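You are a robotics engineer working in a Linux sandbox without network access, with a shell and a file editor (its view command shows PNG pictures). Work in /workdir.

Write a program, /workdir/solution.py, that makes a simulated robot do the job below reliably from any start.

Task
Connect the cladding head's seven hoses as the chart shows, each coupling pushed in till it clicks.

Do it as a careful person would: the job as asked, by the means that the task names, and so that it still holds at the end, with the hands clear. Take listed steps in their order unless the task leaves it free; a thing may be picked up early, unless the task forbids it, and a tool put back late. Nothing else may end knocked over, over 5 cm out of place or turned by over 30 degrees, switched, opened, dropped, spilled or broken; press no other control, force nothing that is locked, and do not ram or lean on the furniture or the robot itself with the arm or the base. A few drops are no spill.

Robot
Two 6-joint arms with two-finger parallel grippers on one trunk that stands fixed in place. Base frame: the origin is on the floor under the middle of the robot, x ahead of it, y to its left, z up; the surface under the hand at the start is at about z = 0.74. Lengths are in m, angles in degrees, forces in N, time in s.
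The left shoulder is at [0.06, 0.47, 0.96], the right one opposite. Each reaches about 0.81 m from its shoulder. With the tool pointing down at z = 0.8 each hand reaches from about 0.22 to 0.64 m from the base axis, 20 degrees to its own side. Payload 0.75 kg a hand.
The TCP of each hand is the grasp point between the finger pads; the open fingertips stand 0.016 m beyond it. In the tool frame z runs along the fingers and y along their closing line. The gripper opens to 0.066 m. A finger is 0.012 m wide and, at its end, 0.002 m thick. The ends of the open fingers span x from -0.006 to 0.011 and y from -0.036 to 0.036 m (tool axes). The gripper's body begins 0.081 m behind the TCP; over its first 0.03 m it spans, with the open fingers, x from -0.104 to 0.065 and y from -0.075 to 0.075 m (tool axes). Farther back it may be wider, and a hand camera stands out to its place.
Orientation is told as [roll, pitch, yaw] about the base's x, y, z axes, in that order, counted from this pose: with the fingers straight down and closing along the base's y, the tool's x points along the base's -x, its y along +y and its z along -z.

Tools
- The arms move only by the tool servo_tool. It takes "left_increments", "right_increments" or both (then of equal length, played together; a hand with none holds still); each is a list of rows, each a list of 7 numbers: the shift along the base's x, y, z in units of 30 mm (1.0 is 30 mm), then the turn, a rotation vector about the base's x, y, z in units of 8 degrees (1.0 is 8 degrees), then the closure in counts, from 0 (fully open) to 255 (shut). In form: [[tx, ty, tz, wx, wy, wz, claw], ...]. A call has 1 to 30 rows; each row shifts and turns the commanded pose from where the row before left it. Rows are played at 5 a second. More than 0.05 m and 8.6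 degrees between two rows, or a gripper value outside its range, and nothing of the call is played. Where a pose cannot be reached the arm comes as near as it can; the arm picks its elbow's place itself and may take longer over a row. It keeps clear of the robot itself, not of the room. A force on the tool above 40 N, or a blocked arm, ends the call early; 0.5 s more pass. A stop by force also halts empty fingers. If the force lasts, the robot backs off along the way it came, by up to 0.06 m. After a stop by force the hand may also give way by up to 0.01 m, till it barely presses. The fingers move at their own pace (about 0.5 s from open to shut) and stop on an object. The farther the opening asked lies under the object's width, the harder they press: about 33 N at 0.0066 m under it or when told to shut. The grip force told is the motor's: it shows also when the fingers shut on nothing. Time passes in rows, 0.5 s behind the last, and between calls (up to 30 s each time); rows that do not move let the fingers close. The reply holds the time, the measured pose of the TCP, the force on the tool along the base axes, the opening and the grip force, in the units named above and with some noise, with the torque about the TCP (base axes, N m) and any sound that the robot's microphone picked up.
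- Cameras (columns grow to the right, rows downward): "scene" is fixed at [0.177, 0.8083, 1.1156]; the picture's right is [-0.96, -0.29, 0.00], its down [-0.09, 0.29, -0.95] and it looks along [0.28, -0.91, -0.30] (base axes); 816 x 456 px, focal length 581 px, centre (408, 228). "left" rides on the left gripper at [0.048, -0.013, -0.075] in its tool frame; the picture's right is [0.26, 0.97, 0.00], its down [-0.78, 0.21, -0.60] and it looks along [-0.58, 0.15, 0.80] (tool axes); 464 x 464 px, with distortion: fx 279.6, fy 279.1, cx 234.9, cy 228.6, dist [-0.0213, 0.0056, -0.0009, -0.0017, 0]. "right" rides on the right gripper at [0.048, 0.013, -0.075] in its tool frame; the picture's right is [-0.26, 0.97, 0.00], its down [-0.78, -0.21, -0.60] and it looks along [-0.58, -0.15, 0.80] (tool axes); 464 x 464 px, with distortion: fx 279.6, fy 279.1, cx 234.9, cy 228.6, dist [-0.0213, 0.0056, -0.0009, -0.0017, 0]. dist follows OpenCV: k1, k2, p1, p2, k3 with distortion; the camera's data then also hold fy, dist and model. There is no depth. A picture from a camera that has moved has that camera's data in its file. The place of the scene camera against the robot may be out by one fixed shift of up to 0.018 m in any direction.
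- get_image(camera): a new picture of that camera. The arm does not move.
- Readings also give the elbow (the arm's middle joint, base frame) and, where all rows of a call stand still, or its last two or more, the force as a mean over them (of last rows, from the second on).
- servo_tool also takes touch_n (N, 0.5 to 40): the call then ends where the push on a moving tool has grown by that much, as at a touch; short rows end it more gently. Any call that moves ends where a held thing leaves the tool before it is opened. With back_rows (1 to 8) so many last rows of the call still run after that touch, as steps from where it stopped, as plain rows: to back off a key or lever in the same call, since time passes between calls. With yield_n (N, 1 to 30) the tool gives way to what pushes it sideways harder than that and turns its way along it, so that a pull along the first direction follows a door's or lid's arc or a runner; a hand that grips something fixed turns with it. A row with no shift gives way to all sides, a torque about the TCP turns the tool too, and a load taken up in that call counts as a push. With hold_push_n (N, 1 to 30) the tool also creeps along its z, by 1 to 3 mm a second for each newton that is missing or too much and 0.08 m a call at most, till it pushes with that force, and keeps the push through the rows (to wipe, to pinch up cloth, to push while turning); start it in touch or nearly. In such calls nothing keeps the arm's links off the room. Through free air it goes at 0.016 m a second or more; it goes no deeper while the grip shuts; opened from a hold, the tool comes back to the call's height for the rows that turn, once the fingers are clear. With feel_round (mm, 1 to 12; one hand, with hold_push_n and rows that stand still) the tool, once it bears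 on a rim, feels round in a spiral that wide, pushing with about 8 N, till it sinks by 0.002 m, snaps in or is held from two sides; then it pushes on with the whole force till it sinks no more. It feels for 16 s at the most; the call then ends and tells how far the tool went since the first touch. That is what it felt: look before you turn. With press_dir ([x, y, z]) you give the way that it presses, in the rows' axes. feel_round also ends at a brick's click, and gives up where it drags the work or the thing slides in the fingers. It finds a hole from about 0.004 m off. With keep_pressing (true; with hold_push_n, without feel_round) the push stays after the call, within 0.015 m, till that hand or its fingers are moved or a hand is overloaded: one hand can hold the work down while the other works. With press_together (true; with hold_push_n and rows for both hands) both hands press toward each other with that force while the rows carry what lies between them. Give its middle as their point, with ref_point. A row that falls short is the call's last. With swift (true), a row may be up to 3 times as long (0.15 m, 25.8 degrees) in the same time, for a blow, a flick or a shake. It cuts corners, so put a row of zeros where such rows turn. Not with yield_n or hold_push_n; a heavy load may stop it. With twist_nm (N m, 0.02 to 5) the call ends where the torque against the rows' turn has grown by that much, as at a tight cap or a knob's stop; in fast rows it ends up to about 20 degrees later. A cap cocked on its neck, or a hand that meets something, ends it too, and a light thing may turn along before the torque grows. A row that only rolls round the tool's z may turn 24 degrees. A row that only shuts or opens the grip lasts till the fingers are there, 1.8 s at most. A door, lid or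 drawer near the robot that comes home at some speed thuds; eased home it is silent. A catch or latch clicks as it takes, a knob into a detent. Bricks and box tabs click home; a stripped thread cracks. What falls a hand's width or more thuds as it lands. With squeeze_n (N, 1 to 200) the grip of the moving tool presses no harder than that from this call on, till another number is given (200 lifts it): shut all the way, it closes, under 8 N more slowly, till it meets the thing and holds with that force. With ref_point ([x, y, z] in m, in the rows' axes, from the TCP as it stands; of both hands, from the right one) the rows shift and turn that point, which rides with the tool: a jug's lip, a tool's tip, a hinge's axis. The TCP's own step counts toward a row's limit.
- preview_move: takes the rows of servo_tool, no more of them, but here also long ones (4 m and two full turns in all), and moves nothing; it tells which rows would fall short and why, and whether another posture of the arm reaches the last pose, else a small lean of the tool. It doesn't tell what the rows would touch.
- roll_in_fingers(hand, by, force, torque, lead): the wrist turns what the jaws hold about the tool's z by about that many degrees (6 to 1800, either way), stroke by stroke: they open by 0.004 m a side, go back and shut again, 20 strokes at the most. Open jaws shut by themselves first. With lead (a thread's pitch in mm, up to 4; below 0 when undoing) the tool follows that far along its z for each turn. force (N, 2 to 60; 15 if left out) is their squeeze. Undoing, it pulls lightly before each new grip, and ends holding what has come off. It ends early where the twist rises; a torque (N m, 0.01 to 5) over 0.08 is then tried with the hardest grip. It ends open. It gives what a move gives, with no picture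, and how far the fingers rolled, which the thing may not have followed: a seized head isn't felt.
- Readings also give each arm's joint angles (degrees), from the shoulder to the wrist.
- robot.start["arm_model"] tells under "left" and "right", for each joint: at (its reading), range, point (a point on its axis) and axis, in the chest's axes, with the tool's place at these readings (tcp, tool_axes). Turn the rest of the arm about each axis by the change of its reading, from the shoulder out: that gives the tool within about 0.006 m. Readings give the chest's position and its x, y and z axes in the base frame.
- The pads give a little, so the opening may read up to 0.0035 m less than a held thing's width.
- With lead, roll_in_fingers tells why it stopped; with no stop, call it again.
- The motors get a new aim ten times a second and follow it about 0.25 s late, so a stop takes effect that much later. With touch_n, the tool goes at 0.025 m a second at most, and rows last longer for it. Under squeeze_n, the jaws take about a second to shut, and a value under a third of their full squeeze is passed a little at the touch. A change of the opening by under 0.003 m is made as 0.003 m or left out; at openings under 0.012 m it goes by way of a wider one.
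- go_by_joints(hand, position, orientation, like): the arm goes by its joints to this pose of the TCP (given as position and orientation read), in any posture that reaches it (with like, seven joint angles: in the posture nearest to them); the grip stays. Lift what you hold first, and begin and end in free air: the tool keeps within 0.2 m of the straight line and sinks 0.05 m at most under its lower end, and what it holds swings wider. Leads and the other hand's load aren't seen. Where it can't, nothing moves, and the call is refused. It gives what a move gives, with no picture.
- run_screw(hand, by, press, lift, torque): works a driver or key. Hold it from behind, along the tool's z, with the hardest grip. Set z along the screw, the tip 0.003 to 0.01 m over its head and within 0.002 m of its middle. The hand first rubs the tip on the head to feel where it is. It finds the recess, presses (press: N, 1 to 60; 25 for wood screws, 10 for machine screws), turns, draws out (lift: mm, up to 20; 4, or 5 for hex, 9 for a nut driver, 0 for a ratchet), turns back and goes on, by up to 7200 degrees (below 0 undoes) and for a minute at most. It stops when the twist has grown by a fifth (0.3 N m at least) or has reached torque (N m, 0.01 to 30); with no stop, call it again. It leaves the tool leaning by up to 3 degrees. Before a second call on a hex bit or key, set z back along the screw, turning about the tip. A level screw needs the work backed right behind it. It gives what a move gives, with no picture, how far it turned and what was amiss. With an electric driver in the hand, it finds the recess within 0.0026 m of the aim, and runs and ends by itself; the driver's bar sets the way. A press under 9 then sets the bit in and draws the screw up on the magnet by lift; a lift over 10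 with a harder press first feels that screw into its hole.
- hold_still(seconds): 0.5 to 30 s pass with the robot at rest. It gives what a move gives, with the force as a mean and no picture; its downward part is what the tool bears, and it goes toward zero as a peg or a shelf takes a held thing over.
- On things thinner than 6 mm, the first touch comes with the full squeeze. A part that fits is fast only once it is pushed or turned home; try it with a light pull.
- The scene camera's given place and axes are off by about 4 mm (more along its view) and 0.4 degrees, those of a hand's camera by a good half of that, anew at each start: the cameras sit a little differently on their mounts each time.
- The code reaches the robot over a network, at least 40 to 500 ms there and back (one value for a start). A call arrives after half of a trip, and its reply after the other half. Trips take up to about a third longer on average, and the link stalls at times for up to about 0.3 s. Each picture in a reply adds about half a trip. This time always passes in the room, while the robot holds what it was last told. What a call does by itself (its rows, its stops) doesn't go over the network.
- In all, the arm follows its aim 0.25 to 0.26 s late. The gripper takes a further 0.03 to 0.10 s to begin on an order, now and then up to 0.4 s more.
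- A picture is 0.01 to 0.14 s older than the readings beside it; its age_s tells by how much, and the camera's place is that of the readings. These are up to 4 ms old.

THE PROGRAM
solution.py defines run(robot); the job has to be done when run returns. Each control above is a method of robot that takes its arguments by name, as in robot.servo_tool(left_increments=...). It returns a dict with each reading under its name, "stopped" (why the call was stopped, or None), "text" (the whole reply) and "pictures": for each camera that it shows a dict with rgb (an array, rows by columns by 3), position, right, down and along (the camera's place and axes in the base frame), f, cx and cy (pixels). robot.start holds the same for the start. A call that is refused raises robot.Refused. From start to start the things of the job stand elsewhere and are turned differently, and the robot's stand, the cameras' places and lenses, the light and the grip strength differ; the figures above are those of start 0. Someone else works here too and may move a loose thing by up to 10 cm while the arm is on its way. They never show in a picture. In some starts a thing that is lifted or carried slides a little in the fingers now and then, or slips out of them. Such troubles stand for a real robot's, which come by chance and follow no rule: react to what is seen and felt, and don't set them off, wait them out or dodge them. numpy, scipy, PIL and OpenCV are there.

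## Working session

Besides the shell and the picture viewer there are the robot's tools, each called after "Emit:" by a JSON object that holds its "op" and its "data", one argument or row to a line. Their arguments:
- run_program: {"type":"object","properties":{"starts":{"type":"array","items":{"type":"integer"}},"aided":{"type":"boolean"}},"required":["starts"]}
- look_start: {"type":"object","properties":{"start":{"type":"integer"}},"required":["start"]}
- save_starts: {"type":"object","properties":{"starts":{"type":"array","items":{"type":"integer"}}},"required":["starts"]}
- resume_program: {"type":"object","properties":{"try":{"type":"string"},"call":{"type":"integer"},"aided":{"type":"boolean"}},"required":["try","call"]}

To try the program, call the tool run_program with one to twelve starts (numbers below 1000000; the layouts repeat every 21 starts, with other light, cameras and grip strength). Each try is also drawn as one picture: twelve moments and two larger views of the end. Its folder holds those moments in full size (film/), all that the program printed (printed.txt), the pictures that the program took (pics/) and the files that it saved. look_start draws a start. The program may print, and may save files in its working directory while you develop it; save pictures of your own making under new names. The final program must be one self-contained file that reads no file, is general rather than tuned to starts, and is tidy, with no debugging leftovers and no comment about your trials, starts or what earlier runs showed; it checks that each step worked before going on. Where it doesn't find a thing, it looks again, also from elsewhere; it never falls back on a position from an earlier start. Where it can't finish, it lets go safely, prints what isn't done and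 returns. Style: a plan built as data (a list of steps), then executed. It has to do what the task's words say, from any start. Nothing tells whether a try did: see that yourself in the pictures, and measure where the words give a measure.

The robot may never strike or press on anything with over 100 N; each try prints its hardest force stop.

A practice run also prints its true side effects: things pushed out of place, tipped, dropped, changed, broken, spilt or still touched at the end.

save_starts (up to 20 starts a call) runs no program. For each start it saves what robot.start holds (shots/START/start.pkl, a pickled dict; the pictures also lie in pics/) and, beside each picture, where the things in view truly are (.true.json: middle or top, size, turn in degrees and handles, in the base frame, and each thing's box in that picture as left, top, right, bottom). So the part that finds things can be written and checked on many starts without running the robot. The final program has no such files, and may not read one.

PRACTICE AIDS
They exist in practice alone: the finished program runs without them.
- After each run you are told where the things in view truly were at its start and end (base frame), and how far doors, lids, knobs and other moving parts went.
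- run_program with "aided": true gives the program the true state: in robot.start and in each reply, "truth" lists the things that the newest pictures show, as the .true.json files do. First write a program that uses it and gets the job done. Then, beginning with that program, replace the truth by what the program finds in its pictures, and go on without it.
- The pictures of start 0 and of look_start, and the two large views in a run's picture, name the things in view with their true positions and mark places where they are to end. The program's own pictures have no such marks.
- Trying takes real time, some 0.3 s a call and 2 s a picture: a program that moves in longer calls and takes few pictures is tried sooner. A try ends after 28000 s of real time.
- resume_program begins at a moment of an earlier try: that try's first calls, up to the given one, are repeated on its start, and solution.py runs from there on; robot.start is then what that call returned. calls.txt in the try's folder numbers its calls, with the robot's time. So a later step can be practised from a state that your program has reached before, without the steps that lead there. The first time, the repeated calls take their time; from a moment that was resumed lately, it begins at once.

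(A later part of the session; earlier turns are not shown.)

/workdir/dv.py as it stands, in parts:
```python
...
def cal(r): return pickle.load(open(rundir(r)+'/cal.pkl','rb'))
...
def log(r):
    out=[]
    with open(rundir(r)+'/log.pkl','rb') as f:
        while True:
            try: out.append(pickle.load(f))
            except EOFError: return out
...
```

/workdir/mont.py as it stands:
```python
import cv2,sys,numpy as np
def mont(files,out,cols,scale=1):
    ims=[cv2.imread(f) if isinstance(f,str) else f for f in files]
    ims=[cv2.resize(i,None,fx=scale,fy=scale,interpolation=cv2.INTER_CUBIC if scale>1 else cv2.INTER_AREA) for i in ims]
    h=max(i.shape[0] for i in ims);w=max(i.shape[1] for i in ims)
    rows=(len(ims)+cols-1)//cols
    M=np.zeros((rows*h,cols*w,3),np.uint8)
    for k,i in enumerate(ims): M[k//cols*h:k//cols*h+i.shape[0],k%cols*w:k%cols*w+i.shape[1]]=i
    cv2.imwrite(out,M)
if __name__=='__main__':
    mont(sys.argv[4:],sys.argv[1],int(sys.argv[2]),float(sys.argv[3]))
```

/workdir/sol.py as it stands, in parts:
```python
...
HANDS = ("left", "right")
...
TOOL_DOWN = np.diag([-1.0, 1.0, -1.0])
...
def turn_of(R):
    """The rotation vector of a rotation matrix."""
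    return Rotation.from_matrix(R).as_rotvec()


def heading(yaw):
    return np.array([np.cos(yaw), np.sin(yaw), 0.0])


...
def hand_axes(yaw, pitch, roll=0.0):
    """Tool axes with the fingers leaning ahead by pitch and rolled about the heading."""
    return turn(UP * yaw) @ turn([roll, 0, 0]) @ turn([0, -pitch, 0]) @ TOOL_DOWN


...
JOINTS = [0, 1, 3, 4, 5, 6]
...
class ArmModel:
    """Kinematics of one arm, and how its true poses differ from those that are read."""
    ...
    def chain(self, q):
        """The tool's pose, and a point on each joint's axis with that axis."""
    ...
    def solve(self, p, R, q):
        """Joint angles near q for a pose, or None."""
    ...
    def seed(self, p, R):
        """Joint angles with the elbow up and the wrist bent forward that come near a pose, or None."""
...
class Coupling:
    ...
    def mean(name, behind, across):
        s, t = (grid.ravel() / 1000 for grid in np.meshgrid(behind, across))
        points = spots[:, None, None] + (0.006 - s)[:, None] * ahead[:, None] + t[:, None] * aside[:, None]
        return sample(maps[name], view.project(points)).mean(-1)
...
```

```bash
cd /workdir && cat parts/p40_couplings.py parts/p50_hand.py parts/p60_cell.py
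```

```text
# ---------------------------------------------------------------- the couplings

COLOURS = ("white", "red", "green", "blue")
# A coupling's parts, from its tip backward, and the height of its axis when it lies on the bench.
NIPPLE_END, BODY_END, FERRULE_END = 0.014, 0.042, 0.0485
NIPPLE_RADIUS, BODY_RADIUS = 0.0034, 0.0072
LYING_Z = 0.7472


def paints(view):
    """Maps of how brass, white, red, green and blue each pixel is, with the bench's grey as 1."""
    if view.paints is None:
        rgb = view.rgb.astype(np.float32)
        x, y = np.mgrid[0.24:0.53:0.004, -0.55:0.55:0.004]
        uv = view.project(np.stack([x, y, np.full_like(x, TABLE_Z)], -1))
        seen = sample(rgb, uv)[sample(view.free, uv) > 0.99]
        seen = seen if len(seen) > 100 else rgb[:140].reshape(-1, 3)
        seen = seen[seen.sum(1) > 0.3 * np.percentile(seen.sum(1), 90)]
        cast = np.median(seen / np.maximum(seen.mean(1, keepdims=True), 1), 0)
        r, g, b = np.moveaxis(rgb / (cast * np.median(seen.mean(1))), -1, 0)
        brass = np.minimum(r, g) - b
        view.paints = {"brass": brass, "white": np.minimum(np.minimum(r, g), b),
                       "red": r - g - 0.7 * np.maximum(brass, 0), "green": g - np.maximum(r, b),
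                       "blue": b - np.maximum(r, g), "light": np.maximum(np.maximum(r, g), b)}
    return view.paints


def shares(view):
    """Maps of how surely each pixel belongs to a nipple or to a hose of each colour."""
    maps = paints(view)
    light = maps["light"] + 0.1
    found = {name: np.clip((maps[name] / light - low) / (high - low), 0, 1)
             for name, low, high in (("brass", 0.1, 0.3), ("red", 0.15, 0.4), ("green", 0.1, 0.3), ("blue", 0.12, 0.35))}
    small = cv2.resize(maps["white"], None, fx=0.25, fy=0.25, interpolation=cv2.INTER_AREA)
    bench = ndimage.percentile_filter(np.where(view.free[2::4, 2::4] > 0, small, 1.0), 45, size=21)
    bench = cv2.resize(np.clip(bench, 0.6, 1.2), maps["white"].shape[::-1])
    found["white"] = np.clip((maps["white"] / bench - 1.1) / 0.25, 0, 1)
    return {name: (share * view.free).astype(np.float32) for name, share in found.items()}


@dataclass(eq=False)
class Coupling:
    colour: str
    tip: np.ndarray
    axis: np.ndarray
    score: float = 0.0

    def at(self, behind):
        return self.tip - np.multiply.outer(behind, self.axis)

    def gap(self, other):
        """How far another coupling is from lying in this one's place."""
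        return np.linalg.norm(self.at([0.007, 0.04]) - other.at([0.007, 0.04]), axis=1).max()


def spot_couplings(view, x_range=(0.15, 0.57)):
    """The couplings in one picture, taken to lie on the bench."""
    maps = shares(view)
    spots = np.argwhere(maps["brass"] > 0.6)[:, ::-1].astype(float)
    if not len(spots):
        return []
    spots = view.at_height(spots, LYING_Z)
    spots = spots[(spots[:, 0] > x_range[0]) & (spots[:, 0] < x_range[1]) & (np.linalg.norm(spots - view.p, axis=1) < 0.55)]
    spots = spots[np.unique(np.round(spots[:, :2] / 0.0015), axis=0, return_index=True)[1]]
    if not len(spots):
        return []
    yaws = np.radians(np.arange(0, 360, 7.5))
    ahead, aside = np.array([heading(yaw) for yaw in yaws]), np.array([heading(yaw + np.pi / 2) for yaw in yaws])

    def mean(name, behind, across):
        s, t = (grid.ravel() / 1000 for grid in np.meshgrid(behind, across))
        points = spots[:, None, None] + (0.006 - s)[:, None] * ahead[:, None] + t[:, None] * aside[:, None]
        return sample(maps[name], view.project(points)).mean(-1)
    nipple = mean("brass", [2, 5, 8], [-1.5, 1.5]) - 0.5 * mean("brass", [-4, 17], [0]) - 0.5 * mean("brass", [4], [-5.5, 5.5])
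    bodies = np.array([mean(name, [18, 24, 30, 36], [-5, 0, 5]) - 0.5 * mean(name, [20, 28, 36], [-10, 10]) for name in COLOURS])
    scores = np.sqrt(np.clip(nipple, 0, 1) * np.clip(bodies.max(0), 0, 1) ** 2) ** (2 / 3)
    found = []
    while scores.max() > 0.45:
        i, k = np.unravel_index(scores.argmax(), scores.shape)
        new = Coupling(COLOURS[bodies[:, i, k].argmax()], spots[i] + 0.006 * ahead[k], ahead[k], scores[i, k])
        found.append(new)
        offset = spots - spots[i]
        scores[(np.abs(offset @ ahead[k]) < 0.012) & (np.abs(offset @ aside[k]) < 0.0055)] = 0
        scores[np.linalg.norm(spots[:, None] - 0.022 * ahead - new.at(0.028), axis=-1) < 0.009] = 0
    return found


def outline(tip, axis, eye):
    """Points on a coupling's outline as seen from eye, the way outward at each, and which are the nipple's."""
    back = eye - (tip - 0.02 * axis)
    toward = unit(back - axis * (back @ axis))
    side = np.cross(axis, toward)
    points, outward, brass = [], [], []

    def flank(stations, radius, nipple):
        for s, way in itertools.product(stations, (side, -side)):
            points.append(tip - s * axis + radius * way)
            outward.append(way)
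            brass.append(nipple)

    def rim(s, radius, end, angles, nipple):
        face = (eye - tip + s * axis) @ axis * end
        for angle in np.radians(angles):
            points.append(tip - s * axis + radius * (np.sin(angle) * side - np.sign(face) * np.cos(angle) * toward))
            outward.append(end * np.cos(angle) * axis + np.sin(angle) * abs(face) / np.linalg.norm(back) * side * abs(back @ toward) / np.linalg.norm(back))
            brass.append(nipple)
    hidden = np.clip(-(back @ axis) / (back @ toward) * 0.004, 0, 0.008)
    flank(np.linspace(0.0015, NIPPLE_END - 0.003 - hidden, 4), PROFILE[0], True)
    rim(0.0, PROFILE[1], 1, [-45, -22, 0, 22, 45], True)
    flank([0.018, 0.022, 0.026], PROFILE[2], False)
    flank([0.031, 0.035, 0.039], PROFILE[3], False)
    rim(PROFILE[4], PROFILE[5], 1, [-50, -25, 0, 25, 50], False)
    rim(PROFILE[6], PROFILE[7], -1, [-58, -48, 48, 58], False)
    return np.array(points), unit(outward), np.array(brass)


PROFILE = np.array([0.0031, 0.0023, 0.0073, 0.007, 0.014, 0.0064, 0.0415, 0.0066])


def edges(view, coupling, reach):
    """The edges in a picture next to a coupling's outline: pixel, way outward, and how clear each is."""
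    points, outward, brass = outline(coupling.tip, coupling.axis, view.p)
    uv = view.project(points)
    normals = unit(view.project(points + 1e-4 * outward) - uv)
    span = max(2.5, reach * view.K[0, 0] / np.linalg.norm(coupling.tip - view.p))
    steps = np.arange(-np.ceil(span) - 1, np.ceil(span) + 1.1, 0.5)
    lines = uv[:, None] + steps[:, None] * normals[:, None]
    maps = paints(view)
    values = np.where(brass[:, None], sample(maps["brass"], lines), sample(maps[coupling.colour], lines))
    falls = -ndimage.gaussian_filter1d(values, 1.5, axis=1, order=1, mode="nearest") * 2
    best = np.clip((falls * np.exp(-0.7 * (steps / span) ** 2)).argmax(1), 1, len(steps) - 2)
    before, top, after = (falls[np.arange(len(uv)), best + k] for k in (-1, 0, 1))
    offsets = steps[best] + 0.5 * np.clip(0.5 * (before - after) / np.minimum(before - 2 * top + after, -1e-6), -1, 1)
    free = sample(view.free, lines[:, ::3]).min(1) > 0.99
    return uv + offsets[:, None] * normals, normals, np.clip(top / 0.08 - 0.25, 0, 1) * free, free


def fit_coupling(views, guess, prior, reaches=(0.004, 0.003, 0.002, 0.0012)):
    """Fits a coupling's outline to pictures. prior(tip, axis) gives misfits that hold it where they tell little."""
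    coupling = Coupling(guess.colour, guess.tip, guess.axis)
    for reach in reaches:
        found = [edges(view, coupling, reach) for view in views]
        side = unit(np.cross(UP, coupling.axis))
        ways = np.array([side, np.cross(coupling.axis, side)])

        def moved(x):
            axis = unit(coupling.axis + x[3:] @ ways / 25)
            return coupling.tip + x[:3] / 1000 + 0.02 * (axis - coupling.axis), axis

        def misses(x):
            return [((view.project(outline(*moved(x), view.p)[0]) - uv) * normals).sum(1)
                    for view, (uv, normals, _, _) in zip(views, found)]

        def misfits(x):
            return np.r_[np.concatenate(misses(x)), prior(*moved(x))]
        start = misfits(np.zeros(5))
        J = np.array([(misfits(0.05 * step) - start) / 0.05 for step in np.eye(5)]).T
        clear = np.concatenate([item[2] for item in found])
        x, slack = np.zeros(5), max(0.6, 500 * reach)
        for _ in range(6):
            left = (start + J @ x)[:len(clear)]
            weights = np.r_[clear / (1 + (left / slack) ** 2) ** 2, np.ones(len(start) - len(clear))]
            x = -np.linalg.solve(J.T * weights @ J + 0.02 * np.eye(5), J.T * weights @ start)
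        coupling = Coupling(guess.colour, *moved(x))
    seen = np.concatenate([item[3] for item in found])
    coupling.score = float((clear * (np.abs(left) < 1.3)).sum() / max(seen.sum(), 0.6 * len(found[0][3])))
    coupling.left = left * (clear > 0.5)
    return coupling


def lying(tip, axis):
    """How far a pose is from lying flat on the bench."""
    return np.array([(tip[2] - 0.028 * axis[2] - LYING_Z) / 0.0015, axis[2] / 0.04])


# ---------------------------------------------------------------- the hands

OPEN, SHUT = 0.066, 0.0


class Hand:
    """One arm. Its poses are true ones, with the gauged errors taken out."""

    def __init__(self, robot, name):
        self.robot, self.name, self.side = robot, name, SIDE[name]
        self.model = ArmModel(robot.start, name)
        self.opening = OPEN
        self.open_free = None
        self.take_readings(robot.start)
        self.aim = self.told

    def take_readings(self, reply):
        self.q = np.radians(reply[f"{self.name}_joint angles"])[JOINTS]
        angles = Rotation.from_euler("xyz", reply[f"{self.name}_orientation"], degrees=True)
        self.told = np.array(reply[f"{self.name}_position"]), angles.as_matrix() @ TOOL_DOWN
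        self.force = np.array(reply[f"{self.name}_force"])
        self.width = reply[f"{self.name}_gripper_width"]
        self.stopped = reply["stopped"]
        self.clicked = "snap" in str(reply.get("heard"))
        self.p, self.R = self.model.true_tool(self.q, *self.told)

    def look(self):
        picture = self.robot.get_image(camera=self.name)["pictures"][self.name]
        view = self.model.place(View(picture, self.name, self.q))
        if self.open_free is not None and self.opening == OPEN:
            view.free = self.open_free
        return view

    def posture(self, p, R, near=None):
        """The joint readings that put the tool at a pose with the wrist bent forward, or None."""
        model = self.model
        for seed in ([] if near is None else [near]) + [model.seed(p, R)]:
            q = None if seed is None else model.solve(p, R, seed)
            if q is not None and q[4] > 0:
                return q - model.offsets(model.weight_torques(q), model.errors)
        return None

    def play(self, poses, **options):
        """Commands a run of poses, given as they would be read, one to a row."""
        claw = int(round(255 * (1 - self.opening / OPEN)))
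        rows = []
        for p, R in poses:
            shift, spin = p - self.aim[0], np.degrees(turn_of(R @ self.aim[1].T))
            n = int(max(np.linalg.norm(shift) / 0.048, np.linalg.norm(spin) / 8.4)) + 1
            rows += [[*map(float, shift / n / 0.03), *map(float, spin / n / 8), claw]] * n
            self.aim = p, R
        for i in range(0, len(rows), 30):
            self.take_readings(self.robot.servo_tool(**{f"{self.name}_increments": rows[i:i + 30]}, **options))
            if self.stopped:
                self.aim = self.told
                break

    def travel(self, postures, speed=0.2, **options):
        """Goes through postures, turning the joints evenly from one to the next."""
        poses, last = [], self.q
        for q in postures:
            (p0, R0), (p1, R1) = self.model.chain(last)[:2], self.model.chain(q)[:2]
            n = int(max(np.linalg.norm(p1 - p0) / (0.2 * speed), np.linalg.norm(turn_of(R1 @ R0.T)) / 0.12,
                        np.abs(q - last).max() / 0.25)) + 1
            poses += [self.model.chain(last + (q - last) * (i + 1) / n)[:2] for i in range(n)]
            last = q
        self.play(poses, **options)
        # The command is not told; it is taken to lie near where the arm comes to rest.
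        self.aim = (self.aim[0] + 0.3 * (self.told[0] - self.aim[0]),
                    turn(0.3 * turn_of(self.told[1] @ self.aim[1].T)) @ self.aim[1])

    def nudge(self, shift, spin=np.zeros(3), rows=1, **options):
        """Shifts and turns the command."""
        p, R = self.aim
        self.play([(p + shift * (i + 1) / rows, turn(spin * (i + 1) / rows) @ R) for i in range(rows)], **options)

    def settle(self, p, R, within=0.001, tries=4):
        """Works the tool up to a pose against the joints' friction."""
        for _ in range(tries):
            shift, spin = p - self.p, turn_of(R @ self.R.T)
            if np.linalg.norm(shift) < within and np.linalg.norm(spin) < within * 15:
                break
            self.nudge(shift, spin)

    def grip(self, opening):
        self.opening = opening
        self.nudge(np.zeros(3))


# ---------------------------------------------------------------- the work place

class Cell:
    """The robot at its bench, with what it has found out about it."""

    def __init__(self, robot):
        self.hands = {name: Hand(robot, name) for name in HANDS}
        self.models = {name: hand.model for name, hand in self.hands.items()}
        self.row = self.ports = self.letters = None

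    def rest(self, hand):
        q = hand.posture(np.array([0.27, hand.side * 0.36, 1.0]), hand_axes(0, 0))
        if np.abs(q - hand.q).max() > 0.1:
            hand.travel([q])

    def call(self, name):
        """The hand of that name, with the other one out of its way."""
        self.rest(self.hands[HANDS[1 - HANDS.index(name)]])
        return self.hands[name]

    def gauge_arms(self):
        """Finds the arms' errors from sights of the chart and the ports, and reads the chart."""
        finder, views, sightings, middle = ChartFinder(), [], [], np.array([0.76, 0.12, 0.0])
        # x, y (to the hand's own side), z, and the hand's turn away from the chart, pitch and roll in degrees
        stations = [(0.36, 0.30, 1.00, 0, 0, 0), (0.42, 0.36, 0.86, 25, 10, -20), (0.44, 0.20, 0.85, -20, 15, 20),
                    (0.33, 0.12, 0.98, 15, 20, 15), (0.43, 0.03, 0.85, 10, 25, -20), (0.38, 0.02, 0.92, -15, 0, -25),
                    (0.34, 0.22, 0.87, 0, 10, 0)]
        for name in HANDS:
            hand, own = self.call(name), []
            for x, y, z, away, pitch, roll in stations:
                p = np.array([x, hand.side * y, z])
                yaw = 0.75 * yaw_of(middle - p) + hand.side * np.radians(away)
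                q = hand.posture(p, hand_axes(yaw, np.radians(pitch), hand.side * np.radians(roll)))
                if q is None or q[4] < 0.2:
                    continue
                hand.travel([q])
                own.append(hand.look())
                found = finder.sighting(own[-1])
                if found:
                    sightings.append((own[-1], *found))
                    p, R = found[0]
                    middle = own[-1].p + own[-1].R @ R.T @ (on_sheet([210, 120]) - p)
            hand.open_free = finger_free(own)
            for view in own:
                view.free = hand.open_free
            views += own
        chart, _, bad0 = gauge(self.models, sightings)
        for view in views:
            self.models[view.hand].place(view)
        row, seen = find_row(views)
        for reach in (0.007, 0.003):
            holes = [(view, i, uv) for view in views for i, port in enumerate(port_places(row))
                     if np.linalg.norm(port - view.p) < 0.33 and (uv := find_hole(view, port, row[2], reach)) is not None]
            chart, row, bad = gauge(self.models, sightings, row, holes)
            for view in views:
                self.models[view.hand].place(view)
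        self.row, self.ports = row, dict(zip(PORT_NAMES, port_places(row)))
        self.letters = read_letters(sightings)
        for hand in self.hands.values():
            hand.p, hand.R = hand.model.true_tool(hand.q, *hand.told)
        note("gauge", len(views), [sum(s[0].hand == h for s in sightings) for h in HANDS], "seen", seen, "holes", len(holes), "bad", np.percentile(bad, [50, 90, 100]), "row", row, self.letters)
        for h in HANDS:
            e = self.models[h].errors
            note("  ", np.degrees(e[:6]).round(2), (e[6:9] * 1000).round(1), np.degrees(e[9:]).round(2))
        return views


def finger_free(views):
    """The part of a hand's pictures that its open fingers leave free."""
    brightest = np.max([view.rgb.max(2) / np.percentile(view.grey, 75) for view in views], 0)
    dark = cv2.morphologyEx((brightest < 0.55).astype(np.uint8), cv2.MORPH_OPEN, np.ones((5, 5)))
    return 1 - cv2.dilate(dark, np.ones((5, 5))).astype(np.float32)
```

```bash
cd /workdir && cat devhook.py explib.py exp5.py dv.py
```

```text
# ---- development logging (not part of the final program)
import pickle, time, os
np.set_printoptions(precision=4, suppress=True, linewidth=200)
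T0 = time.time(); CALLS = [0]; TRUTH = [None]; CLOCK = [0]
def note(*a):
    with open('notes.txt', 'a') as f: print(f'[{CALLS[0]} {CLOCK[0]:.0f}s {time.time()-T0:.0f}r]', *a, file=f)
class Spy:
    def __init__(s, robot): s.robot = robot; s.start = robot.start; s.Refused = robot.Refused
    def __getattr__(s, name):
        def call(**kw):
            r = getattr(s.robot, name)(**kw); CALLS[0] += 1
            if 'clock' in r: CLOCK[0] = r['clock']
            with open('log.pkl', 'ab') as f: pickle.dump((CALLS[0], name, kw, {k: x for k, x in r.items() if k not in ('pictures', 'truth')}), f)
            if r.get('truth'): TRUTH[0] = r['truth']
            extra = [l for l in r['text'].split('\n') if not l.startswith(('left', 'right', 'chest', 'clock', 'taken', 'stops so far'))]
            if extra or r.get('stopped'): note('   >>', r.get('stopped'), extra)
            return r
        return call
_look = Hand.look
def look(self, *a, **k):
    v = _look(self, *a, **k); os.makedirs('v', exist_ok=True); v.n = CALLS[0]
    d = {k: x for k, x in v.__dict__.items() if k not in ('grey', 'free', 'rgb', 'paints')}
    d.update(png=cv2.imencode('.png', v.rgb[..., ::-1])[1], truth=TRUTH[0], width=self.width, opening=self.opening)
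    pickle.dump(d, open(f'v/{CALLS[0]:04d}.pkl', 'wb')); return v
Hand.look = look
def keep(cell):
    pickle.dump(dict(errors={h: m.errors for h, m in cell.models.items()}, row=cell.row, letters=cell.letters,
                     free={h: k.open_free.astype(np.uint8) for h, k in cell.hands.items()}, start={k: v for k, v in cell.hands['left'].robot.start.items()}), open('cal.pkl', 'wb'))
exec(open('/workdir/devhook.py').read())
def brass_mask(v):
    f=v.rgb.astype(np.float32); r,g,b=f[...,0],f[...,1],f[...,2]
    return ((r-b>0.42*r)&(g>0.55*r)&(g<0.92*r)&(r>40)).astype(np.uint8)
def tip_seen(v,guess,a,z):
    n,l,st,c=cv2.connectedComponentsWithStats(brass_mask(v))
    i=1+np.argmin(np.linalg.norm(c[1:]-v.project(guess),axis=1)+1000*(st[1:,4]<15))
    uv=np.argwhere(l==i)[:,::-1].astype(float); P=v.at_height(uv,z); s=P@a; far=s>s.max()-0.006
    b=np.cross(UP,a); ray=unit(P[s.argmax()]-v.p); tan=(ray@a)/-ray[2]
    return a*(s.max()-0.0028*tan)+b*np.mean(P[far]@b)+UP*z
class X:
    def __init__(s,robot):
        s.robot=Spy(robot); s.cell=Cell(s.robot); s.cell.gauge_arms(); keep(s.cell); s.h=s.cell.call('left')
    def st(s,tag,goal=None):
        h=s.h; note(tag,h.p if goal is None else ((h.p-goal)*1000).round(1),'F',h.force,'w',h.width,'lag',((h.aim[0]-h.told[0])*1000).round(1), '' if goal is None else np.degrees(turn_of(h.R@s.R.T)).round(1))
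    def coup(s,i):
        s.robot.get_image(camera='scene'); return [t for t in TRUTH[0] if 'coupling' in t['name']][i]
    def pick(s,i,pitch,back=0.030):
        h=s.h; t=s.coup(i); yaw=wrap(np.radians(t['yaw']+90)); a=heading(yaw); s.pitch=np.radians(pitch); R=hand_axes(yaw,s.pitch)
        tip=np.array(t['centre'])+0.021*a+[0.004,0,0]
        drop=0.016*np.cos(s.pitch)+0.0086*np.sin(s.pitch)+0.0014
        def tcp_of(tip): p=tip-back*a-a*np.tan(s.pitch)*(drop-0.007); p[2]=TABLE_Z+drop; return p
        h.opening=OPEN; h.travel([h.posture(tcp_of(tip)+UP*0.09,R),h.posture(tcp_of(tip)+UP*0.05,R)]); v=h.look()
        tip2=tip_seen(v,tip,a,0.7475); note('tip seen',tip2,tip2-tip); tcp=tcp_of(tip2)
        h.opening=0.03; h.travel([h.posture(tcp+UP*0.012,R)]); h.settle(tcp+UP*0.006,R,tries=2); h.nudge(tcp-h.p); s.R=R; s.st('down',tcp)
        h.grip(SHUT); s.st('shut',tcp); v=h.look(); a=unit(np.cross(h.R[:,1],UP)); tip=tip_seen(v,tip2,a,0.7475)
        s.tip=h.R.T@(tip-h.p); s.axis=h.R.T@a; note('in hand',s.tip,s.axis)
        h.travel([h.posture(tcp+UP*0.06,R)]); h.look()
    def front(s,name,off=(0,0)):
        h=s.h; s.a=a=heading(s.cell.row[2]); R=hand_axes(s.cell.row[2],s.pitch); ax=R@s.axis; R=turn(np.cross(ax,a))@R; s.R=R
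        s.goal=goal=s.cell.ports[name]+np.array([0,*off])/1000-R@s.tip
        h.travel([h.posture(goal-0.03*a,R)])
        for d in (0.016,0.009,0.004): h.nudge(goal-d*a-h.p,turn_of(R@h.R.T))
        s.st('front',goal); h.look()
KJ=np.array([70,250,330,65,115,18.])
def give(h,F):
    at,_,pts,ax=h.model.chain(h.q); J=np.vstack([np.cross(ax,at-pts).T,ax.T]); d=J@(J[:3].T@F/KJ); return d[:3],d[3:]
def step(x,adv,df=0,tag='push'):
    h=x.h; e=x.goal-h.p; e-=x.a*(e@x.a); s,w=give(h,x.a*df); h.nudge(x.a*adv+e+s,turn_of(x.R@h.R.T)+w,rows=1+int(abs(df)/5))
    if tag: x.st(tag,x.goal)
def depth(x): return (x.h.p-x.goal)@x.a
exec(open('/workdir/explib.py').read())
def run(robot):
    x=X(robot); h=x.h
    x.pick(0,15)
    for off,push,rad in (((0,0),10,3),((2,0),10,4),((0,2),6,4),((0,-2),10,4),((-2,1),4,4),((0,0),12,3)):
        x.front('1',off); f0=-h.force@x.a; step(x,0.002,tag='p0')
        r=x.robot.servo_tool(left_increments=[[0,0,0,0,0,0,255]]*5,hold_push_n=push,feel_round=rad,press_dir=[float(c) for c in x.a]); h.take_readings(r); h.aim=h.told
        x.st(f'OFF {off} {push}',x.goal); h.look()
        step(x,-0.006,f0+h.force@x.a,tag='back')
        for k in range(5):
            if depth(x)>-0.003: step(x,-0.005,-2,tag='')
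from sol import *
import pickle,glob
from mont import mont
np.set_printoptions(precision=4,suppress=True,linewidth=180)
def rundir(r): return sorted(glob.glob(f'/workdir/runs/{r}*'))[0] if not r.startswith('/') else r
def cal(r): return pickle.load(open(rundir(r)+'/cal.pkl','rb'))
def views(r,lo=0,hi=99999,place=True):
    C=cal(r); M={h:ArmModel(C['start'],h) for h in HANDS}; out=[]
    for h in HANDS: M[h].errors=C['errors'][h]
    for f in sorted(glob.glob(rundir(r)+'/v/*.pkl')):
        if not lo<=int(f[-8:-4])<=hi: continue
        d=pickle.load(open(f,'rb')); v=View.__new__(View); v.__dict__.update(d); v.paints=None
        v.rgb=np.ascontiguousarray(cv2.imdecode(d['png'],1)[...,::-1]); v.grey=cv2.cvtColor(v.rgb,cv2.COLOR_RGB2GRAY).astype(np.float32)
        v.free=C['free'][v.hand].astype(np.float32) if d['opening']==OPEN else np.ones(v.grey.shape,np.float32)
        if place: M[v.hand].place(v)
        out.append(v)
    return out
def bgr(v): 
    im=np.ascontiguousarray(v.rgb[...,::-1]).copy(); return im
def label(im,t): cv2.putText(im,str(t),(3,14),0,0.5,(0,255,255),1); return im
def log(r):
    out=[]
    with open(rundir(r)+'/log.pkl','rb') as f:
        while True:
            try: out.append(pickle.load(f))
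            except EOFError: return out
COL={'white':(255,0,255),'red':(0,255,255),'green':(0,0,255),'blue':(0,255,0)}
def draw(im,v,c,scale=1,org=(0,0),col=None,r=1):
    for p in v.project(outline(c.tip,c.axis,v.p)[0]): cv2.circle(im,tuple(np.round(((p-org+0.5)*scale-0.5)*16).astype(int).tolist()),r*16,col or COL[c.colour],-1,cv2.LINE_AA,4)
    return im
def crop(v,c,half=0.04,size=240):
    uv=v.project(c.at(0.022)); h=int(half*280/np.linalg.norm(c.tip-v.p)); o=np.round(uv-h).astype(int)
    big=cv2.copyMakeBorder(bgr(v),300,300,300,300,0); im=cv2.resize(big[o[1]+300:o[1]+300+2*h,o[0]+300:o[0]+300+2*h],(size,size),interpolation=cv2.INTER_CUBIC)
    return draw(im,v,c,size/(2*h),o)
def topview(V,xs=(0.62,0.1),ys=(0.75,-0.75),px=0.002,z=0.744,power=4):
    y,x=np.meshgrid(np.arange(*ys,-px),np.arange(*xs,-px)); X=np.stack([x,y,0*x+z],-1); A=0;B=0
    for v in V:
        uv=v.project(X); d=np.linalg.norm(X-v.p,axis=-1); c=np.clip((v.p-X)@UP/d,0,1)
        w=(sample(v.free,uv)>0.99)*(c/d**2)**power; A=A+sample(v.rgb.astype(np.float32),uv)*w[...,None]; B=B+w
    return np.ascontiguousarray((A/(B[...,None]+1e-20))[...,::-1]).astype(np.uint8)
```

View /workdir/start0/pics/000_scene.png

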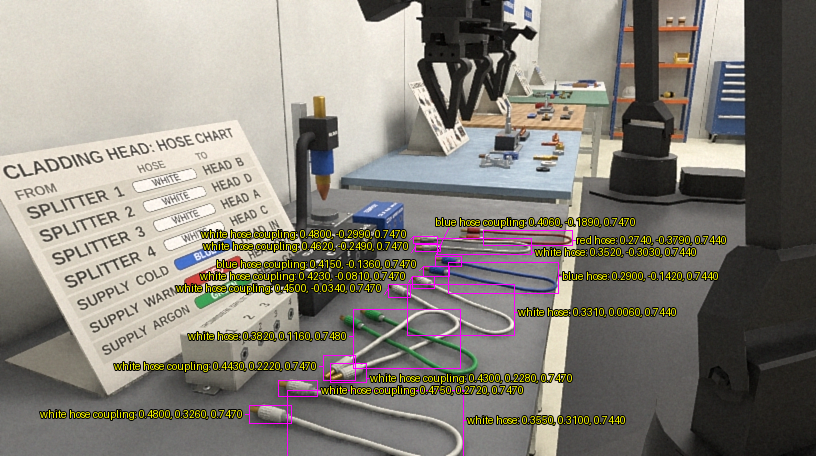

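```bash
cd /workdir && ls runs runs/010* tmp shots/0 shots/0/pics && cat mont.py t_c3.py t_k2.py && cat runs/010*/notes.txt | head -60
```

```text
runs:
003_start0
005_start0
005_start2
005_start21
005_start5
006_start0
007_start0
008_start0
009_start13
009_start20
009_start21
009_start5
010_start20
010_start21

runs/010_start20:
cal.pkl
calls.txt
film
film.png
log.pkl
notes.txt
pics
printed.txt
solution.py
v

runs/010_start21:
cal.pkl
calls.txt
film
film.png
log.pkl
notes.txt
pics
printed.txt
solution.py
v

shots/0:
pics
start.pkl

shots/0/pics:
000_left.json
000_left.png
000_left.true.json
000_right.json
000_right.png
000_right.true.json
000_scene.json
000_scene.png
000_scene.true.json

tmp:
Hfix.npy
a.png
b.png
c.png
cal_005_start0.pkl
cal_005_start2.pkl
cal_005_start21.pkl
cal_005_start5.pkl
d.png
k.npy
poses.pkl
poses2.pkl
tex0.png
tex1.npy
tex1.png
tex2.npy
tex3.npy
import cv2,sys,numpy as np
def mont(files,out,cols,scale=1):
    ims=[cv2.imread(f) if isinstance(f,str) else f for f in files]
    ims=[cv2.resize(i,None,fx=scale,fy=scale,interpolation=cv2.INTER_CUBIC if scale>1 else cv2.INTER_AREA) for i in ims]
    h=max(i.shape[0] for i in ims);w=max(i.shape[1] for i in ims)
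    rows=(len(ims)+cols-1)//cols
    M=np.zeros((rows*h,cols*w,3),np.uint8)
    for k,i in enumerate(ims): M[k//cols*h:k//cols*h+i.shape[0],k%cols*w:k%cols*w+i.shape[1]]=i
    cv2.imwrite(out,M)
if __name__=='__main__':
    mont(sys.argv[4:],sys.argv[1],int(sys.argv[2]),float(sys.argv[3]))
from dv import *
ims=[]
for s in (21,5,20,13):
    r=f'009_start{s}'; V=views(r,34,156); C=cal(r); port=port_places(C['row'])[0]; a=heading(C['row'][2])
    c=min(spot_couplings(V[0]),key=lambda c:np.linalg.norm(c.tip-V[0].tool[0])); c=fit_coupling([V[0]],c,lying)
    v=V[1]; p,R=v.tool; ax=unit(np.cross(R[:,1],UP)); t=c.tip-R[:,1]*((c.tip-p)@R[:,1])
    g=fit_coupling([v],Coupling('white',t,ax),lambda t,a:np.r_[lying(t,a)*5]); ref=R.T@(g.tip-p),R.T@g.axis; print(s,'ref',ref[0]*1000,ref[1],round(g.score,2),'table',((g.tip-c.tip)*1000).round(1)); ims.append(crop(v,g,0.028,190))
    cur=ref
    for k,v in enumerate(V[2:]):
        p,R=v.tool
        def prior(t,a,p=p,R=R):
            t,a=R.T@(t-p),R.T@a; d=(t-0.03*a)-(ref[0]-0.03*ref[1]); n=np.cross(ref[1],[0,1,0])
            return np.array([d@ref[1]/0.002,d@n/0.001,d[1]/0.0001,(a-ref[1])[1]/0.004,(a@n)/0.08])
        g=fit_coupling([v],Coupling('white',p+R@ref[0],R@ref[1]),prior); t,ax=R.T@(g.tip-p),R.T@g.axis; n=np.cross(ref[1],[0,1,0])
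        d=(t-0.03*ax)-(ref[0]-0.03*ref[1])
        print('  ',v.n,'slide',(np.array([d@ref[1],d@n])*1000).round(1),'pitch',np.degrees(ax@n).round(1),'tip-port',((g.tip-port)*1000).round(1),round(g.score,2))
        if k in (1,2,3,5,7,11,14): ims.append(label(crop(v,g,0.028,190),v.n))
mont(ims,'tmp/a.png',8)
from dv import *
def lags(r,hand='left'):
    L=log(r); C=cal(r); m=ArmModel(C['start'],hand)
    def pose(rep): return np.array(rep[hand+'_position']),Rotation.from_euler('xyz',rep[hand+'_orientation'],degrees=True).as_matrix()@TOOL_DOWN
    p,R=pose(C['start']); rows=[]
    for n,name,kw,rep in L:
        if name!='servo_tool' or hand+'_increments' not in kw: continue
        for row in kw[hand+'_increments']: p=p+0.03*np.array(row[:3]); R=turn(np.radians(8*np.array(row[3:6])))@R
        q=np.radians(rep[hand+'_joint angles'])[JOINTS]; pm,Rm=pose(rep)
        if rep['stopped']: p,R=pm,Rm
        q=m.solve(pm,Rm,q); qc=m.solve(p,R,q)
        if q is None or qc is None: continue
        rows.append(np.r_[n,np.degrees(q),np.degrees(qc),m.weight_torques(q)])
    return np.array(rows)
if __name__=='__main__':
  ims=[]
  for s in (21,5,20,13):
    A=lags(f'009_start{s}'); B=A[(A[:,0]>=43)&(A[:,0]<=67)]
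    dq=np.diff(B[:,1:7],axis=0); lag=(B[:,7:13]-B[:,1:7])[1:]
    for j in range(6):
        im=np.full((220,250,3),255,np.uint8); cv2.line(im,(125,0),(125,220),(200,200,200)); 
        for g in (-2,-1,0,1,2): cv2.line(im,(0,110-g*45),(250,110-g*45),(200,200,200))
        for a,b in zip(dq[:,j],lag[:,j]): cv2.circle(im,(int(125+a*60),int(110-b*45)),3,(200,0,0),-1)
        cv2.putText(im,f'{s} j{j+1}',(3,14),0,0.5,(0,0,0),1); ims.append(im)
  mont(ims,'tmp/a.png',6)
[30 36s 33r] gauge 14 [6, 6] seen 14 holes 42 bad [0.3093 0.552  0.717 ] row [0.5399 0.3742 0.0101] ['B', 'D', 'A', 'C']
[30 36s 33r]    [-0.9   0.04 -0.07  1.05  0.07  3.15] [-0.7  0.7 -1.2] [ 0.13  0.17 -0.05 -0.01  0.01  0.29  0.04]
[30 36s 33r]    [ 0.44  0.51 -0.49  0.01 -2.01 -0.62] [ 1.2  0.7 -3.6] [-0.08 -0.14 -0.02 -0.01  0.02  0.2   0.13]
[34 45s 39r] tip seen [0.4321 0.4156 0.7475] [-0.0052  0.0031  0.0005]
[38 49s 40r] down [-2.2 -0.  -0.2] F [-0.9  0.5  2. ] w 0.0301 lag [ 4.  -1.6 -2.7] [ 0.4  0.5 -0.2]
[39 50s 41r] shut [-1.3  0.1 -0.3] F [-1.8  1.4  4.1] w 0.0126 lag [ 3.1 -1.7 -2.6] [ 0.3  0.2 -0.1]
[40 50s 42r] in hand [-0.0308  0.0001  0.0198] [-0.9671 -0.      0.2543]
[46 55s 49r] front [-4.1 -0.6  0. ] F [-2.8  0.8  1. ] w 0.0126 lag [ 2.7 -0.3 -0.7] [ 0.  -0.1 -0.1]
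[48 56s 50r] p0 [-1.6 -0.6 -0.5] F [-2.1  0.5  0.8] w 0.0126 lag [ 2.2  0.3 -0.2] [ 0.  -0.1  0.2]
[49 73s 73r]    >> None ['the left tool went since the first touch: [0.0081, 0.0006, 0.0048]']
[49 73s 73r] OFF (0, 0) 10 [10.9  0.3  2.6] F [-14.6  -1.2  -4.9] w 0.0126 lag [0. 0. 0.] [ 2.8  3.3 -0.8]
[51 74s 75r] back [10.7  0.5 -0.5] F [ 2.4 -1.3  0.6] w 0.0126 lag [-17.6  -6.   -7.3] [-0.4 -0.   0.1]
[58 80s 83r] front [-3.6 -1.5  0.9] F [-2.   0.8  0.1] w 0.0126 lag [-11.3  -5.1 -12.7] [ 0.2  0.3 -0.4]
[60 81s 85r] p0 [-1.9 -1.   0.4] F [-1.   0.   0.7] w 0.0126 lag [-11.   -4.1 -13.1] [-0.1  0.  -0.1]
[61 93s 104r]    >> stopped in row 5 (left hand): it sank and bears again, or is held from two sides; the commanded pose is now the measured one ['the left tool went since the first touch: [0.0099, -0.0008, 0.0028]', 'stopped in row 5 (left hand): it sank and bears again, or is held from two sides; the commanded pose is now the measured one']
[61 93s 104r] OFF (2, 0) 10 [10.7 -2.8 -0.3] F [-1.1  0.8  3. ] w 0.0126 lag [0. 0. 0.] [0.2 2.2 1.5]
[63 94s 106r] back [ 9.9 -2.  -1.3] F [ 9.1 -2.5 -1.9] w 0.0126 lag [-4.2  2.8  1.9] [-0.2 -0.7  0.3]
[69 99s 114r] front [-3.5  0.1  0.4] F [-2.4  0.4  0.2] w 0.0126 lag [ 1.4  1.7 -3.3] [-0.1  0.1 -0.1]
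[71 100s 116r] p0 [-1.8 -0.  -0.3] F [-1.9  0.1  0.3] w 0.0126 lag [ 1.7  1.8 -3. ] [-0.1 -0.   0.2]
[72 116s 139r]    >> stopped in row 5 (left hand): it sank and bears again, or is held from two sides; the commanded pose is now the measured one ['the left tool went since the first touch: [0.0065, -0.0006, 0.0043]', 'stopped in row 5 (left hand): it sank and bears again, or is held from two sides; the commanded pose is now the measured one']
[72 116s 139r] OFF (0, 2) 6 [12.9 -0.7  1.5] F [-0.2 -0.1 -0.1] w 0.0126 lag [0. 0. 0.] [2.1 3.7 0.6]
[74 117s 141r] back [11.6  0.2 -1.1] F [ 6.9 -1.3 -1.5] w 0.0126 lag [-2.4  1.3  2.6] [ 0.4 -0.6 -0.1]
[80 122s 149r] front [-3.6 -0.1  0.1] F [-2.7  0.6  1.1] w 0.0126 lag [ 1.2  0.3 -3.7] [ 0.  -0.   0.3]
[82 123s 151r] p0 [-1.7 -0.5  0.7] F [-1.5  1.  -0.5] w 0.0126 lag [ 1.3  0.8 -4.4] [ 0.1 -0.2 -0.3]
[83 134s 168r]    >> stopped in row 5 (left hand): it sank and bears again, or is held from two sides; the commanded pose is now the measured one ['the left tool went since the first touch: [0.0101, 0.0009, 0.0076]', 'stopped in row 5 (left hand): it sank and bears again, or is held from two sides; the commanded pose is now the measured one']
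[83 134s 168r] OFF (0, -2) 10 [13.9 -0.7  5.2] F [-1.9  0.4  1.4] w 0.0126 lag [0. 0. 0.] [0.5 4.4 1.4]
[85 135s 170r] back [12.6  0.2  1.4] F [ 3.9 -0.9  1.2] w 0.0126 lag [-3.9  0.8 -0.9] [-0.3 -0.6  0.4]
[91 139s 179r] front [-4.3 -1.   0.7] F [-2.4  0.5  1.1] w 0.0126 lag [ 2.   2.5 -4.7] [-0.2 -0.1 -0.1]
[93 140s 181r] p0 [-2.1  1.1 -0.3] F [-2.7  1.   0.4] w 0.0126 lag [ 1.7  1.5 -4.4] [-0.1 -0.1  0. ]
[94 159s 205r]    >> None ['the left tool went since the first touch: [0.0063, -0.0003, 0.0031]']
[94 159s 205r] OFF (-2, 1) 4 [15.2  2.1  0.5] F [-8.8  1.   2.8] w 0.0126 lag [0. 0. 0.] [0.4 3.  0.5]
[96 160s 207r] back [14.1  1.9 -1.3] F [ 9.  -0.6 -2.1] w 0.0126 lag [-11.4  -4.8  -3.1] [ 0.2 -0.6  0.6]
[102 164s 216r] front [-3.7 -0.3 -0.2] F [-3.   0.   0.6] w 0.0126 lag [-2.   1.9 -7. ] [ 0.1 -0.1 -0.2]
[104 165s 218r] p0 [-1.  -0.3  0.4] F [-2.8 -0.9  0.8] w 0.0126 lag [-2.7  2.2 -7.4] [-0.2 -0.1  0.1]
[105 171s 225r]    >> stopped in row 5 (left hand): it sank and bears again, or is held from two sides; the commanded pose is now the measured one ['the left tool went since the first touch: [0.0056, 0.0, -0.0008]', 'stopped in row 5 (left hand): it sank and bears again, or is held from two sides; the commanded pose is now the measured one']
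[105 171s 225r] OFF (0, 0) 12 [12.8  0.2 -1.9] F [-2.3  0.6  2.9] w 0.0126 lag [0. 0. 0.] [0.2 1.7 0.1]
[107 172s 227r] back [11.6  0.3 -1.8] F [ 9.6 -2.3 -3.1] w 0.0128 lag [-4.1  0.3  2.2] [ 0.1 -0.4  0.3]
[30 34s 32r] gauge 14 [7, 6] seen 14 holes 42 bad [0.2108 0.6177 1.0341] row [ 0.5467  0.2651 -0.0089] ['B', 'D', 'A', 'C']
[30 34s 32r]    [ 0.8  -0.11  0.09 -0.59 -2.22 -3.01] [-2.9  1.1  3.4] [ 0.17  0.16  0.04 -0.01  0.01  0.35  0.05]
[30 34s 32r]    [-0.87 -0.07 -0.03  0.91 -0.16 -1.75] [ 0.9  0.2 -1.7] [-0.05 -0.2  -0.02 -0.01  0.04  0.24  0.14]
[34 44s 38r] tip seen [0.5081 0.319  0.7475] [ 0.0032 -0.0052  0.0005]
[38 47s 40r] down [ 0.  -2.2  1.1] F [-2.2  0.4  1.2] w 0.0301 lag [ 5.1  0.  -1.8] [-0.   0.1 -0.2]
[39 48s 40r] shut [ 0.4 -1.8  1.1] F [-0.9  0.5  1. ] w 0.0126 lag [ 4.7 -0.4 -1.8] [ 0.1 -0.  -0.4]
[40 48s 41r] in hand [-0.029  -0.0007  0.0209] [-0.9659 -0.      0.259 ]
[46 53s 48r] front [-3.5  0.6 -0.6] F [-3.5  0.5  0.7] w 0.0126 lag [ 2.8 -1.1 -0.7] [0.1 0.1 0.2]
[48 54s 50r] p0 [-1.3  0.1 -0.3] F [-3.   1.1  0.3] w 0.0126 lag [ 2.6 -1.2 -0.4] [0.2 0.  0.1]
[49 61s 57r]    >> stopped in row 5 (left hand): it sank and bears again, or is held from two sides; the commanded pose is now the measured one ['the left tool went since the first touch: [0.0056, 0.0003, -0.0012]', 'stopped in row 5 (left hand): it sank and bears again, or is held from two sides; the commanded pose is now the measured one']
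[49 61s 57r] OFF (0, 0) 10 [ 7.  -0.8 -2.7] F [-3.7  1.4  6.2] w 0.0126 lag [0. 0. 0.] [1.1 1.8 0.3]
[51 62s 59r] back [ 4.4  0.5 -2.4] F [ 6.9 -2.5 -1.1] w 0.0126 lag [-3.9 -0.8  2.5] [ 0.1 -0.1 -0.3]
[56 65s 65r] front [-4.  -0.5  0.9] F [-2.3  2.1 -0.3] w 0.0126 lag [ 1.   0.9 -4.7] [ 0.  -0.3 -0.1]
[58 66s 67r] p0 [-2.3 -0.6  0.3] F [-3.1  1.3 -0.1] w 0.0126 lag [ 1.3  1.6 -5. ] [ 0.1 -0.1 -0. ]
[59 77s 80r]    >> stopped in row 5 (left hand): it sank and bears again, or is held from two sides; the commanded pose is now the measured one ['the left tool went since the first touch: [0.0052, -0.0002, 0.0017]', 'stopped in row 5 (left hand): it sank and bears again, or is held from two sides; the commanded pose is now the measured one']
[59 77s 80r] OFF (2, 0) 10 [10.1 -2.3 -1.2] F [-1.8  0.5  6. ] w 0.0126 lag [0. 0. 0.] [ 0.8  2.6 -0. ]
[61 77s 81r] back [ 8.8 -1.4 -1.3] F [10.6 -5.1 -2.5] w 0.0126 lag [-4.2  1.6  2. ] [-0.1 -0.5 -0.5]
[67 82s 89r] front [-5.6  0.1 -1. ] F [-2.2  0.6  0.2] w 0.0126 lag [ 1.2  0.8 -3.4] [-0.1 -0.  -0.1]
[69 83s 91r] p0 [-2.9 -1.2  0.3] F [-2.9  1.6 -0.3] w 0.0126 lag [ 0.5  2.  -3.7] [-0.1 -0.  -0.1]
[70 92s 105r]    >> stopped in row 5 (left hand): it sank and bears again, or is held from two sides; the commanded pose is now the measured one ['the left tool went since the first touch: [0.0056, 0.0031, 0.0033]', 'stopped in row 5 (left hand): it sank and bears again, or is held from two sides; the commanded pose is now the measured one']
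[70 92s 105r] OFF (0, 2) 6 [6.7 0.4 1.2] F [ 0.2 -0.1  3.1] w 0.0126 lag [0. 0. 0.] [ 0.8  2.2 -1.1]
[72 92s 108r] back [ 5.2  0.1 -0.8] F [ 5.4 -2.9  0.1] w 0.0126 lag [-1.7  2.   2.7] [-0.2 -0.3 -0.4]
[78 97s 117r] front [-4.3 -0.6  0.1] F [-2.8  1.3 -0.5] w 0.0126 lag [ 0.9  2.  -5. ] [-0.   0.   0.2]
```

```bash
cd /workdir && cat > t_r.py <<'E'
from dv import *
r='010_start20'; C=cal(r); L=log(r)
for h in HANDS:
    m=ArmModel(C['start'],h); print(np.degrees(m.limits).round(0).tolist())
    E=[]
    for n,name,kw,rep in L:
        if h+'_position' not in rep: continue
        q=np.radians(rep[h+'_joint angles'])[JOINTS]; p=np.array(rep[h+'_position']); R=Rotation.from_euler('xyz',rep[h+'_orientation'],degrees=True).as_matrix()@TOOL_DOWN
        a,b=m.chain(q)[:2]; E.append(np.r_[(a-p)*1000,np.degrees(turn_of(b@R.T)),np.degrees(m.solve(p,R,q)-q)])
    print(np.mean(E,0).round(2),np.std(E,0).round(2),np.abs(E).max(0).round(2),sep='\n')
m=ArmModel(C['start'],'left')
def ok(tip,yaw):
    for pitch in (15,22,8,30):
      for roll in (0,10,-10):
        R=hand_axes(yaw,np.radians(pitch),np.radians(roll)); p=tip-0.033*heading(yaw); p[2]=0.759
        s=m.seed(p,R); q=None if s is None else m.solve(p,R,s)
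        if q is not None and q[4]>0.2 and np.linalg.norm(m.chain(q)[2][4]-m.points[1])<0.585 and (np.abs(q-m.limits.T)>0.08).all(): return True
    return False
for x in (0.25,0.30,0.36,0.42,0.48):
    print(x)
    for y in (0.45,0.3,0.15,0.08,0.02,-0.04,-0.1,-0.16):
        print('  %5.2f'%y,''.join('#' if ok(np.array([x,y,0.747]),np.radians(a)) else '.' for a in range(-180,180,15)))
E
python3 t_r.py
```

```text
[[-175.0, 175.0], [-104.0, 70.0], [2.0, 178.0], [-175.0, 175.0], [-105.0, 126.0], [-175.0, 175.0]]
[-0.15  0.13  0.18 -0.01 -0.01 -0.    0.02  0.05 -0.05 -0.02  0.01  0.03]
[0.27 0.27 0.27 0.04 0.06 0.05 0.04 0.04 0.05 0.06 0.06 0.07]
[0.77 0.62 0.83 0.12 0.13 0.11 0.1  0.16 0.19 0.15 0.15 0.2 ]
[[-175.0, 175.0], [-104.0, 70.0], [2.0, 178.0], [-175.0, 175.0], [-105.0, 126.0], [-175.0, 175.0]]
[-0.17  0.05  0.16  0.    0.01  0.01 -0.02  0.02  0.01 -0.01 -0.05 -0.01]
[0.11 0.25 0.16 0.05 0.05 0.04 0.05 0.04 0.02 0.04 0.03 0.05]
[0.54 0.54 0.45 0.09 0.12 0.11 0.12 0.09 0.06 0.09 0.11 0.14]
0.25
   0.45 ########################
   0.30 ########################
   0.15 ########################
   0.08 ########################
   0.02 ########################
  -0.04 ##################....##
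  -0.10 .##############.........
  -0.16 ...#########............
0.3
   0.45 ########################
   0.30 ########################
   0.15 ########################
   0.08 ########################
   0.02 ####################.###
  -0.04 #################......#
  -0.10 ..############..........
  -0.16 ....########............
0.36
   0.45 ########################
   0.30 ########################
   0.15 ########################
   0.08 ########################
   0.02 ###################...##
  -0.04 .###############........
  -0.10 ....#########...........
  -0.16 ......#####.............
0.42
   0.45 ########################
   0.30 ########################
   0.15 ########################
   0.08 ####################...#
   0.02 .################.......
  -0.04 ...###########..........
  -0.10 .....#######............
  -0.16 ........................
0.48
   0.45 ########################
   0.30 ########################
   0.15 #####################..#
   0.08 .#################......
   0.02 ...############.........
  -0.04 .....########...........
  -0.10 .......####.............
  -0.16 ........................
```

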